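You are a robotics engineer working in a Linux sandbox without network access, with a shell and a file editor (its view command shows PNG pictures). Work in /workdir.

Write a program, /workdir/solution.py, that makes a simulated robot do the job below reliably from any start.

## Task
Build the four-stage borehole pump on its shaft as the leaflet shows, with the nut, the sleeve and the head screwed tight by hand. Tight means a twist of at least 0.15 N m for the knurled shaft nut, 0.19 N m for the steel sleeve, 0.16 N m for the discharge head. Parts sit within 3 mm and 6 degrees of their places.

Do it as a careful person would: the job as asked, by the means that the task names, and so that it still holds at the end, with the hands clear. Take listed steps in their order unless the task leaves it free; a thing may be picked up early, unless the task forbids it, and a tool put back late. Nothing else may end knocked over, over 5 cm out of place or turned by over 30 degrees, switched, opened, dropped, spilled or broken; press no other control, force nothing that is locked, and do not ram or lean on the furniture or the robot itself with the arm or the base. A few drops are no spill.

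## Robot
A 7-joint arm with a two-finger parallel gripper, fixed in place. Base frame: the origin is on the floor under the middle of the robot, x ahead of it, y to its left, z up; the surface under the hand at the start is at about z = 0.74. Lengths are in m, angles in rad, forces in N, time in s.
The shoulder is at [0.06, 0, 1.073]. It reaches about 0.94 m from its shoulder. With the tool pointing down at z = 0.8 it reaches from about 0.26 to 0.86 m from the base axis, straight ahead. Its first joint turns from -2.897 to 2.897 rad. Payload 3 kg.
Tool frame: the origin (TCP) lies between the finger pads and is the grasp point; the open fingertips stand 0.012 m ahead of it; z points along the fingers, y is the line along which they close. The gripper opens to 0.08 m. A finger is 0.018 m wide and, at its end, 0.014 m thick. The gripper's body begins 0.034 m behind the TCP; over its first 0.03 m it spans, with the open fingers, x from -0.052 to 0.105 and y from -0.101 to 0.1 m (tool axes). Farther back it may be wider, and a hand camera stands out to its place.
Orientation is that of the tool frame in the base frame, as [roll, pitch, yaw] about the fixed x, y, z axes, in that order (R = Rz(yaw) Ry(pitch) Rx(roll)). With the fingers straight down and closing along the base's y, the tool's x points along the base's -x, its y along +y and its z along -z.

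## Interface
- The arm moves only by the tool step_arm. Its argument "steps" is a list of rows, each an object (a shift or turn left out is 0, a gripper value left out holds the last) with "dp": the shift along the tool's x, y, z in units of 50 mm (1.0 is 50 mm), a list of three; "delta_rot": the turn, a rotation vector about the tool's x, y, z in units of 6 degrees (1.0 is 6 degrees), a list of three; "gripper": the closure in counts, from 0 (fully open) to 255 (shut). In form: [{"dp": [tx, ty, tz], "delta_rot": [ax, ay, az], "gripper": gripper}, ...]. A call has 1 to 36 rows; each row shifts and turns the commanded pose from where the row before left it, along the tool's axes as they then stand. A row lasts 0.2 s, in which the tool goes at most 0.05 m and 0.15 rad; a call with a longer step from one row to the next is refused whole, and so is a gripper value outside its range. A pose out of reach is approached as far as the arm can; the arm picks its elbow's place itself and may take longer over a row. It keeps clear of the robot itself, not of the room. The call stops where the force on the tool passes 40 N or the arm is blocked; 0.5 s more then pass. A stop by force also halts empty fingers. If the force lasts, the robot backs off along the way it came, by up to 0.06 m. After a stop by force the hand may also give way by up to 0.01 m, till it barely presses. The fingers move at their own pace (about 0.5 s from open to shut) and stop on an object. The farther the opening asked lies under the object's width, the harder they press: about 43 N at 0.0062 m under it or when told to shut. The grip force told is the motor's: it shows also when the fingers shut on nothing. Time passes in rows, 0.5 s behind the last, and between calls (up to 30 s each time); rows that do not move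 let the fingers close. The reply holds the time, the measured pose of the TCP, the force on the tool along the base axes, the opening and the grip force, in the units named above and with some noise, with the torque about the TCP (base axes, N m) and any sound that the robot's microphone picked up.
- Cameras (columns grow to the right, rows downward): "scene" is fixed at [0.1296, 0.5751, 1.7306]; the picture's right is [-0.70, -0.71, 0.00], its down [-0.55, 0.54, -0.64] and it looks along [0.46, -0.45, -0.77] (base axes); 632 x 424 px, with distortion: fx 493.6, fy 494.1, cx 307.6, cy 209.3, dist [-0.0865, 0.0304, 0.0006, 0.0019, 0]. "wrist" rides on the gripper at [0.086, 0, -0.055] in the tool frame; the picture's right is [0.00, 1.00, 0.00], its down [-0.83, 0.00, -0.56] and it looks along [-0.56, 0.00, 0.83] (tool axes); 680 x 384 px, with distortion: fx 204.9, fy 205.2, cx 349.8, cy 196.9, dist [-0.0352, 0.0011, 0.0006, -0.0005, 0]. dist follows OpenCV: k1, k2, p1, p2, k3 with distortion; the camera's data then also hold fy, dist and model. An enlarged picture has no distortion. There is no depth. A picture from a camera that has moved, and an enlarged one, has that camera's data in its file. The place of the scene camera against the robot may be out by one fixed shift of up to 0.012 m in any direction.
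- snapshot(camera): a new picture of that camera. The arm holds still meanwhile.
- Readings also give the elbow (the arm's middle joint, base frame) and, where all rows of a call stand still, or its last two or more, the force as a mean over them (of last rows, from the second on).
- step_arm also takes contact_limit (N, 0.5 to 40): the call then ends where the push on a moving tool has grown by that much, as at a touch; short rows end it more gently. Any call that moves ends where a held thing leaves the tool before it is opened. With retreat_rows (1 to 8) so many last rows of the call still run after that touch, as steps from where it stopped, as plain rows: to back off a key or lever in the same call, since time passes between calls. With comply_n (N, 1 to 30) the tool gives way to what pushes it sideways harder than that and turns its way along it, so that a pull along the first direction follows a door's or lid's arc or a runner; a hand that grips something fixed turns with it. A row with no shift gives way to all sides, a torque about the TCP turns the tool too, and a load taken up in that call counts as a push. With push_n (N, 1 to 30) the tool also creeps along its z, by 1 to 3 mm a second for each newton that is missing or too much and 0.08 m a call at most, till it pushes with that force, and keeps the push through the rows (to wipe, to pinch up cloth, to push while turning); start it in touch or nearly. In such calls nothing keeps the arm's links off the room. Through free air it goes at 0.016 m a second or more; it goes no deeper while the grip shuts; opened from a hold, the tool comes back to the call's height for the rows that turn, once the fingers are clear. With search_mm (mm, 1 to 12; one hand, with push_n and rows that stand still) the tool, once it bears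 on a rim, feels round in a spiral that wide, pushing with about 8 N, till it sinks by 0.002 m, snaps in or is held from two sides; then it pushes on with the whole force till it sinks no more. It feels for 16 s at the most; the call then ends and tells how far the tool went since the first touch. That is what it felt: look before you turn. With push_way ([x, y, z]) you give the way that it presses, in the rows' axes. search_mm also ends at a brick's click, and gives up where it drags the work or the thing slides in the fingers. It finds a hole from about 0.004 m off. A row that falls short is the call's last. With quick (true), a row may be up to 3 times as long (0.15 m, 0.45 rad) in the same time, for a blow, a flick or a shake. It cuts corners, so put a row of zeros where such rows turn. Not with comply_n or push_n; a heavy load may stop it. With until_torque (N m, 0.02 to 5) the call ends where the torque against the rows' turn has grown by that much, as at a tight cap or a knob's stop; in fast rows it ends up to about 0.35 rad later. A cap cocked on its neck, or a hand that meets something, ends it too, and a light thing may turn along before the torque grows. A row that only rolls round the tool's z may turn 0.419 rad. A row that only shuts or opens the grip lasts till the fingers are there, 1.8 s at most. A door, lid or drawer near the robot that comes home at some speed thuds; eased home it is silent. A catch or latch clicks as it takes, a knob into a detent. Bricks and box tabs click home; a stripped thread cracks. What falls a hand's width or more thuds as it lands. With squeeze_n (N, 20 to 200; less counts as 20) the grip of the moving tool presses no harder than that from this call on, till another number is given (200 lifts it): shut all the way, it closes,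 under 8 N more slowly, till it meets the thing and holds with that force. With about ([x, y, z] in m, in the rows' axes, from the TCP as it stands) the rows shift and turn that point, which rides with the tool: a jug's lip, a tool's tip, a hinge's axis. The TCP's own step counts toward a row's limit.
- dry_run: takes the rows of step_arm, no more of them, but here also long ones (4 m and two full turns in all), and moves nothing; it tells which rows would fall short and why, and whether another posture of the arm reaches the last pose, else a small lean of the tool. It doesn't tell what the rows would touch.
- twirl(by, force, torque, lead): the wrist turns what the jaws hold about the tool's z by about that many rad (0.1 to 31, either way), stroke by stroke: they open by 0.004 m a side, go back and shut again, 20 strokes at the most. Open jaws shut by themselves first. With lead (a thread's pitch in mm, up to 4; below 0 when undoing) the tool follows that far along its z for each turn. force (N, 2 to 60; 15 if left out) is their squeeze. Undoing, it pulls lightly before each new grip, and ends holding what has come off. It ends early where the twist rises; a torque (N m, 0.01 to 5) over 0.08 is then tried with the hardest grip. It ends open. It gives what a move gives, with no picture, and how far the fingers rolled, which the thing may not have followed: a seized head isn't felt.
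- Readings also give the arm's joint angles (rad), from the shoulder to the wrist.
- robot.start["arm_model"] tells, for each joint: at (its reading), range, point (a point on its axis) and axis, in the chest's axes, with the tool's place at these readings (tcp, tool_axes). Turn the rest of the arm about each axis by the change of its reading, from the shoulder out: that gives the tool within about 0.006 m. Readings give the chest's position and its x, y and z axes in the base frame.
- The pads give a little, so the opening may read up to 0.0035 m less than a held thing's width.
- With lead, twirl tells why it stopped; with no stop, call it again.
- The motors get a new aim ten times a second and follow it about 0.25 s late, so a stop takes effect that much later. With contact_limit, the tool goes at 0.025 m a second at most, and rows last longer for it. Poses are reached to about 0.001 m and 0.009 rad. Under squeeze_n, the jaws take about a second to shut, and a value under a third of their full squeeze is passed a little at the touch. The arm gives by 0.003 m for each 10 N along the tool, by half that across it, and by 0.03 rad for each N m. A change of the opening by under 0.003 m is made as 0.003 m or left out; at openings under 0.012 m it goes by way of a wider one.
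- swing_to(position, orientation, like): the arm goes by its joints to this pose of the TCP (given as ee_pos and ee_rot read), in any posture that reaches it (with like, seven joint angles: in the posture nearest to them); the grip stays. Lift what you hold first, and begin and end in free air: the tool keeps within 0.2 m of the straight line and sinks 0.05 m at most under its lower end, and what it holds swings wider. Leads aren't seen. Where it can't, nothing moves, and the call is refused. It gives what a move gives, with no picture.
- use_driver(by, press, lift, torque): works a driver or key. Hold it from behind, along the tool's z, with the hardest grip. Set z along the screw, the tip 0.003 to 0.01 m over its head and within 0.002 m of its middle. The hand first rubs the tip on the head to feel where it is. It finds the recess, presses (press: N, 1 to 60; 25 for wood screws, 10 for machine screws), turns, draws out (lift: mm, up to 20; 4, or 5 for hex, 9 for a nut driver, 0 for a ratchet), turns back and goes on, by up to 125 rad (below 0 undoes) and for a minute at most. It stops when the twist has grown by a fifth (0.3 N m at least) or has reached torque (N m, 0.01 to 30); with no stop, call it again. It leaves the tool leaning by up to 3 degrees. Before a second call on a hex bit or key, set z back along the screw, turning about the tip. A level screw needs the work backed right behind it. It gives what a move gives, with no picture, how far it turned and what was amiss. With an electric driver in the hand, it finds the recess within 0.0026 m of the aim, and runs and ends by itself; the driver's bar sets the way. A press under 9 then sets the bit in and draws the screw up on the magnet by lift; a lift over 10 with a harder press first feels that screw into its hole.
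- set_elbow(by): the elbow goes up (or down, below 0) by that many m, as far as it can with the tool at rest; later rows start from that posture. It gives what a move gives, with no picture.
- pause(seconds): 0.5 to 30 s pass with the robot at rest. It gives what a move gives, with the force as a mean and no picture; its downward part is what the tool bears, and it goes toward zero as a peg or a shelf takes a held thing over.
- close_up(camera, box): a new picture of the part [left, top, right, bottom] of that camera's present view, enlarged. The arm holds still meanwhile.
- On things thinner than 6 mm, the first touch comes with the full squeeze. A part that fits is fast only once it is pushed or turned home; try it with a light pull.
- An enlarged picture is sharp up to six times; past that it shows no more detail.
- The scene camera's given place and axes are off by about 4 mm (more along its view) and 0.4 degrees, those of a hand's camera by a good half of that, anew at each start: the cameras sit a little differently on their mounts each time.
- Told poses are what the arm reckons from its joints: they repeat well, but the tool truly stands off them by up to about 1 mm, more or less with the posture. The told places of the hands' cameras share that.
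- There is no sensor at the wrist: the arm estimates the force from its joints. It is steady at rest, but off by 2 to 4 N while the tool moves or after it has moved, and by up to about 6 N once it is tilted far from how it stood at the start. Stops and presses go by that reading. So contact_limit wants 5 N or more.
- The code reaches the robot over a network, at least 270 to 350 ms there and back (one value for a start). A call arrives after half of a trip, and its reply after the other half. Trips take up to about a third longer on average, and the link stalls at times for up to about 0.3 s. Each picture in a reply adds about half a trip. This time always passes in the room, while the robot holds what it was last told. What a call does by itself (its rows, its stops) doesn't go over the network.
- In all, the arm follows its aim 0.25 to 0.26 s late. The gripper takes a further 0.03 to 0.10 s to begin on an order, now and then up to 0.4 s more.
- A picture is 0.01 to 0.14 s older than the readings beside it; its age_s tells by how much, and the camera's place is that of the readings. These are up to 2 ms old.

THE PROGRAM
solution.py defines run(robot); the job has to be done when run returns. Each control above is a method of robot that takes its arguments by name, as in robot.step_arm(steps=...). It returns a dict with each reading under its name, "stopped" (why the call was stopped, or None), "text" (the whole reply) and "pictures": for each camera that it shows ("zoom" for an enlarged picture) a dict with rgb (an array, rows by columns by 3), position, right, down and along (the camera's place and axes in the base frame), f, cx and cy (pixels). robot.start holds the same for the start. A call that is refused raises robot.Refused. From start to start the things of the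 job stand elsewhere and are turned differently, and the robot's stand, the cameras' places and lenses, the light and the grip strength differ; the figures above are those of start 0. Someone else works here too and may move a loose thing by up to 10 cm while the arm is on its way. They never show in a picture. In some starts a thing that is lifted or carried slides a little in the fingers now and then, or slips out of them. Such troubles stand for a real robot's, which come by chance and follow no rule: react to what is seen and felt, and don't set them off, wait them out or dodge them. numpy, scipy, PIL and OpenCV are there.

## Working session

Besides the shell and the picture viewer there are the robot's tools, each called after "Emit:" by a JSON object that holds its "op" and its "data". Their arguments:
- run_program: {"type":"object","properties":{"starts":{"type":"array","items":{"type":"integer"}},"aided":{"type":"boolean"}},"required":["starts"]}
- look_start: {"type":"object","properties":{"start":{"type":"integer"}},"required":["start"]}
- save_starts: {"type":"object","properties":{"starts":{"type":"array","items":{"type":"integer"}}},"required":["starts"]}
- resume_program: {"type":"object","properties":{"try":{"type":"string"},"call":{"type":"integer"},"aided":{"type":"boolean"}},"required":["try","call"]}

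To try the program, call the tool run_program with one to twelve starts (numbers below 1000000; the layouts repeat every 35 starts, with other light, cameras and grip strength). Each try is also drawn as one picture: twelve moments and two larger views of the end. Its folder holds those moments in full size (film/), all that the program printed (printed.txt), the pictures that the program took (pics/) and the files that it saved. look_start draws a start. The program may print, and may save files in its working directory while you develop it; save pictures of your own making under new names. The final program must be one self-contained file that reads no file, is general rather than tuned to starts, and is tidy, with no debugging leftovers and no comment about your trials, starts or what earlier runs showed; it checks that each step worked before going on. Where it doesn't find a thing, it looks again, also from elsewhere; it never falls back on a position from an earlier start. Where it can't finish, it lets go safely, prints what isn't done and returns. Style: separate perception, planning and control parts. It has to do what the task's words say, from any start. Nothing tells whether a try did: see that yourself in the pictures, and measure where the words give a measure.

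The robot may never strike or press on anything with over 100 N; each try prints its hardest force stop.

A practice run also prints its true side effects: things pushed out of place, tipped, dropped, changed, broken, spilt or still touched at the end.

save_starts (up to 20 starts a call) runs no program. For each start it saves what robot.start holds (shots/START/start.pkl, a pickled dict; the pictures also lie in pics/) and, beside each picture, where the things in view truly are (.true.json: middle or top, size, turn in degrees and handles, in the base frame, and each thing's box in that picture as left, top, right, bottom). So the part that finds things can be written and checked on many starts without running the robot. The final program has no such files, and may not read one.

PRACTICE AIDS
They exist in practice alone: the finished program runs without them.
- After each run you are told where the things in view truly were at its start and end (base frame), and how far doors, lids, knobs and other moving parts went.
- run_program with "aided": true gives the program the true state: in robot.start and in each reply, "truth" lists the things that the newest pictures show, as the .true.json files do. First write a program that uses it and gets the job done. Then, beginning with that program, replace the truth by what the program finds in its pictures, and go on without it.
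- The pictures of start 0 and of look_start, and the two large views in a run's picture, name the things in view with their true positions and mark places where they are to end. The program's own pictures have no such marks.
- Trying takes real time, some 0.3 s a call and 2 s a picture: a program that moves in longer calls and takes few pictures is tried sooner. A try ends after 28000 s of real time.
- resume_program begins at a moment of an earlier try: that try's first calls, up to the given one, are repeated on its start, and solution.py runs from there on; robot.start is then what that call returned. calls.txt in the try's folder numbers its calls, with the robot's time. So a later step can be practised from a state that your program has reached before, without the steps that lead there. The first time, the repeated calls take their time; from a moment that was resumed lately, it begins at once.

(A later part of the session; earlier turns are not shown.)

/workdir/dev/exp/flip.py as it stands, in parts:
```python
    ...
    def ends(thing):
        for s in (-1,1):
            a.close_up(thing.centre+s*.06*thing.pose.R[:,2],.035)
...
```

```bash
cd /workdir && for d in runs/077_start*; do echo "== ${d##*start}"; cat $d/printed.txt | cut -c1-200; done
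```

```text
== 125
Step 13: no thread is found; the steel sleeve has to be turned over.
The pump is built.
== 128
Step 13: no thread is found; the steel sleeve has to be turned over.
The pump is built.
== 131
Step 1: the stage impeller is no longer where it was.
Step 10: the shaft nut slipped in the fingers.
Step 13: no thread is found; the steel sleeve has to be turned over.
The pump is built.
== 162
Step 6: the diffuser bowl is no longer where it was.
Step 11: the valve seat is not in its place.
Step 13: no thread is found; the steel sleeve has to be turned over.
The pump is built.
== 196
Step 2: the diffuser bowl slipped in the fingers.
Step 13: the steel sleeve slipped in the fingers.
The pump is built.
== 248
Step 6: the diffuser bowl slipped in the fingers.
Step 8: the diffuser bowl is no longer where it was.
Step 9: the shaft bush slipped in the fingers.
Step 13: no thread is found; the steel sleeve has to be turned over.
Step 13: the steel sleeve slipped in the fingers.
The pump is built.
== 259
The pump is built.
== 30
Step 5: the fingers missed the stage impeller.
Step 7: the stage impeller slipped in the fingers.
Step 13: the steel sleeve slipped in the fingers.
Step 13: no thread is found; the steel sleeve has to be turned over.
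Step 13: the steel sleeve slipped in the fingers.
The pump is built.
== 31
The pump is built.
== 32
Step 8: the diffuser bowl is no longer where it was.
Step 13: no thread is found; the steel sleeve has to be turned over.
The pump is built.
== 33
The pump is built.
== 34
The pump is built.
```

View /workdir/runs/077_start30/film.png

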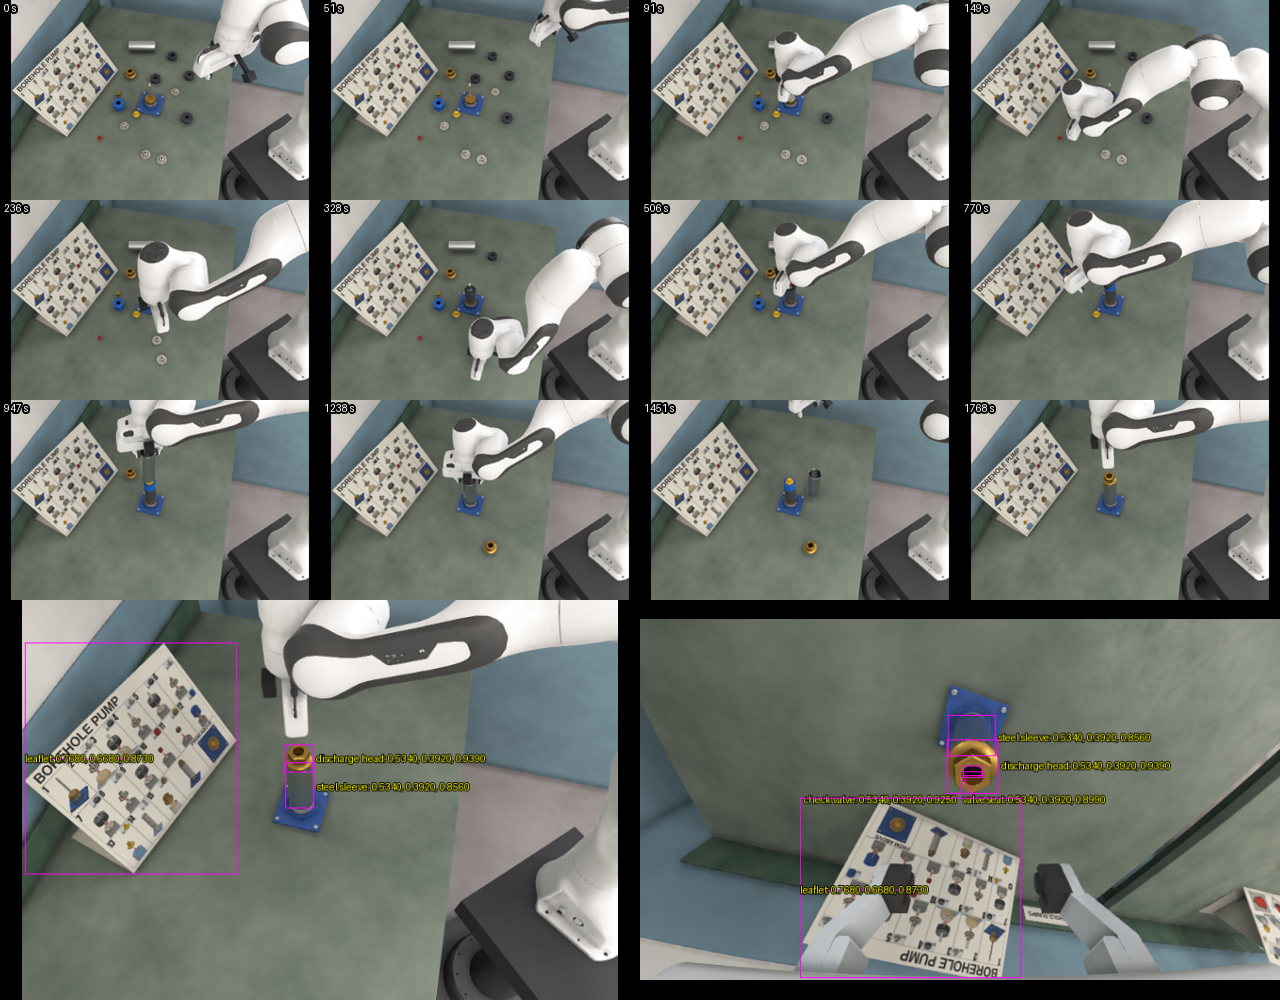

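```bash
cd /workdir && python3 - <<'E'
from PIL import Image, ImageDraw
import glob,os
o=Image.new('RGB',(4*400,3*226))
for i,s in enumerate([30,31,32,33,34,125,128,131,162,196,248,259]):
    f=sorted(glob.glob(f'runs/077_start{s}/pics/*.png'),key=lambda f:int(os.path.basename(f).split('_')[0]))[-1]
    im=Image.open(f).convert('RGB').resize((400,226)); ImageDraw.Draw(im).text((4,4),str(s),fill='white')
    o.paste(im,((i%4)*400,(i//4)*226))
o.save('/tmp/ends.png')
E
cmp solution.py dev/final_77.py && cmp solution.py runs/077_start30/solution.py && echo same; grep -h -A1 "twirl" runs/076_start*/printed.txt >/dev/null; for d in runs/076_start*; do echo -n "${d##*start}:$(grep -c 'twist at the wrist rose to the torque' $d/printed.txt) "; done
```

```text
same
222:4 223:4 224:3 225:3 226:3 227:4 228:4 229:4 232:4 234:4 237:4 239:4 
```

View /tmp/ends.png

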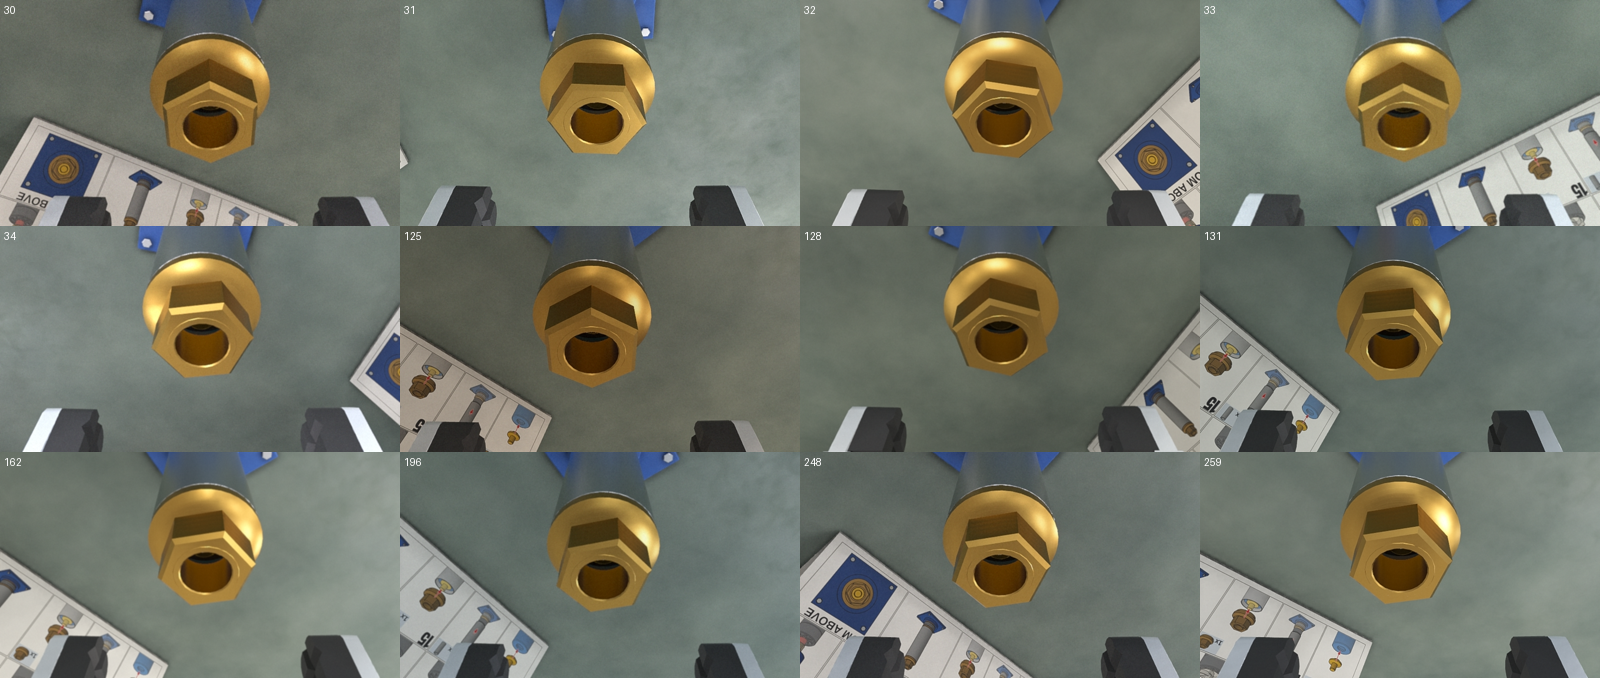

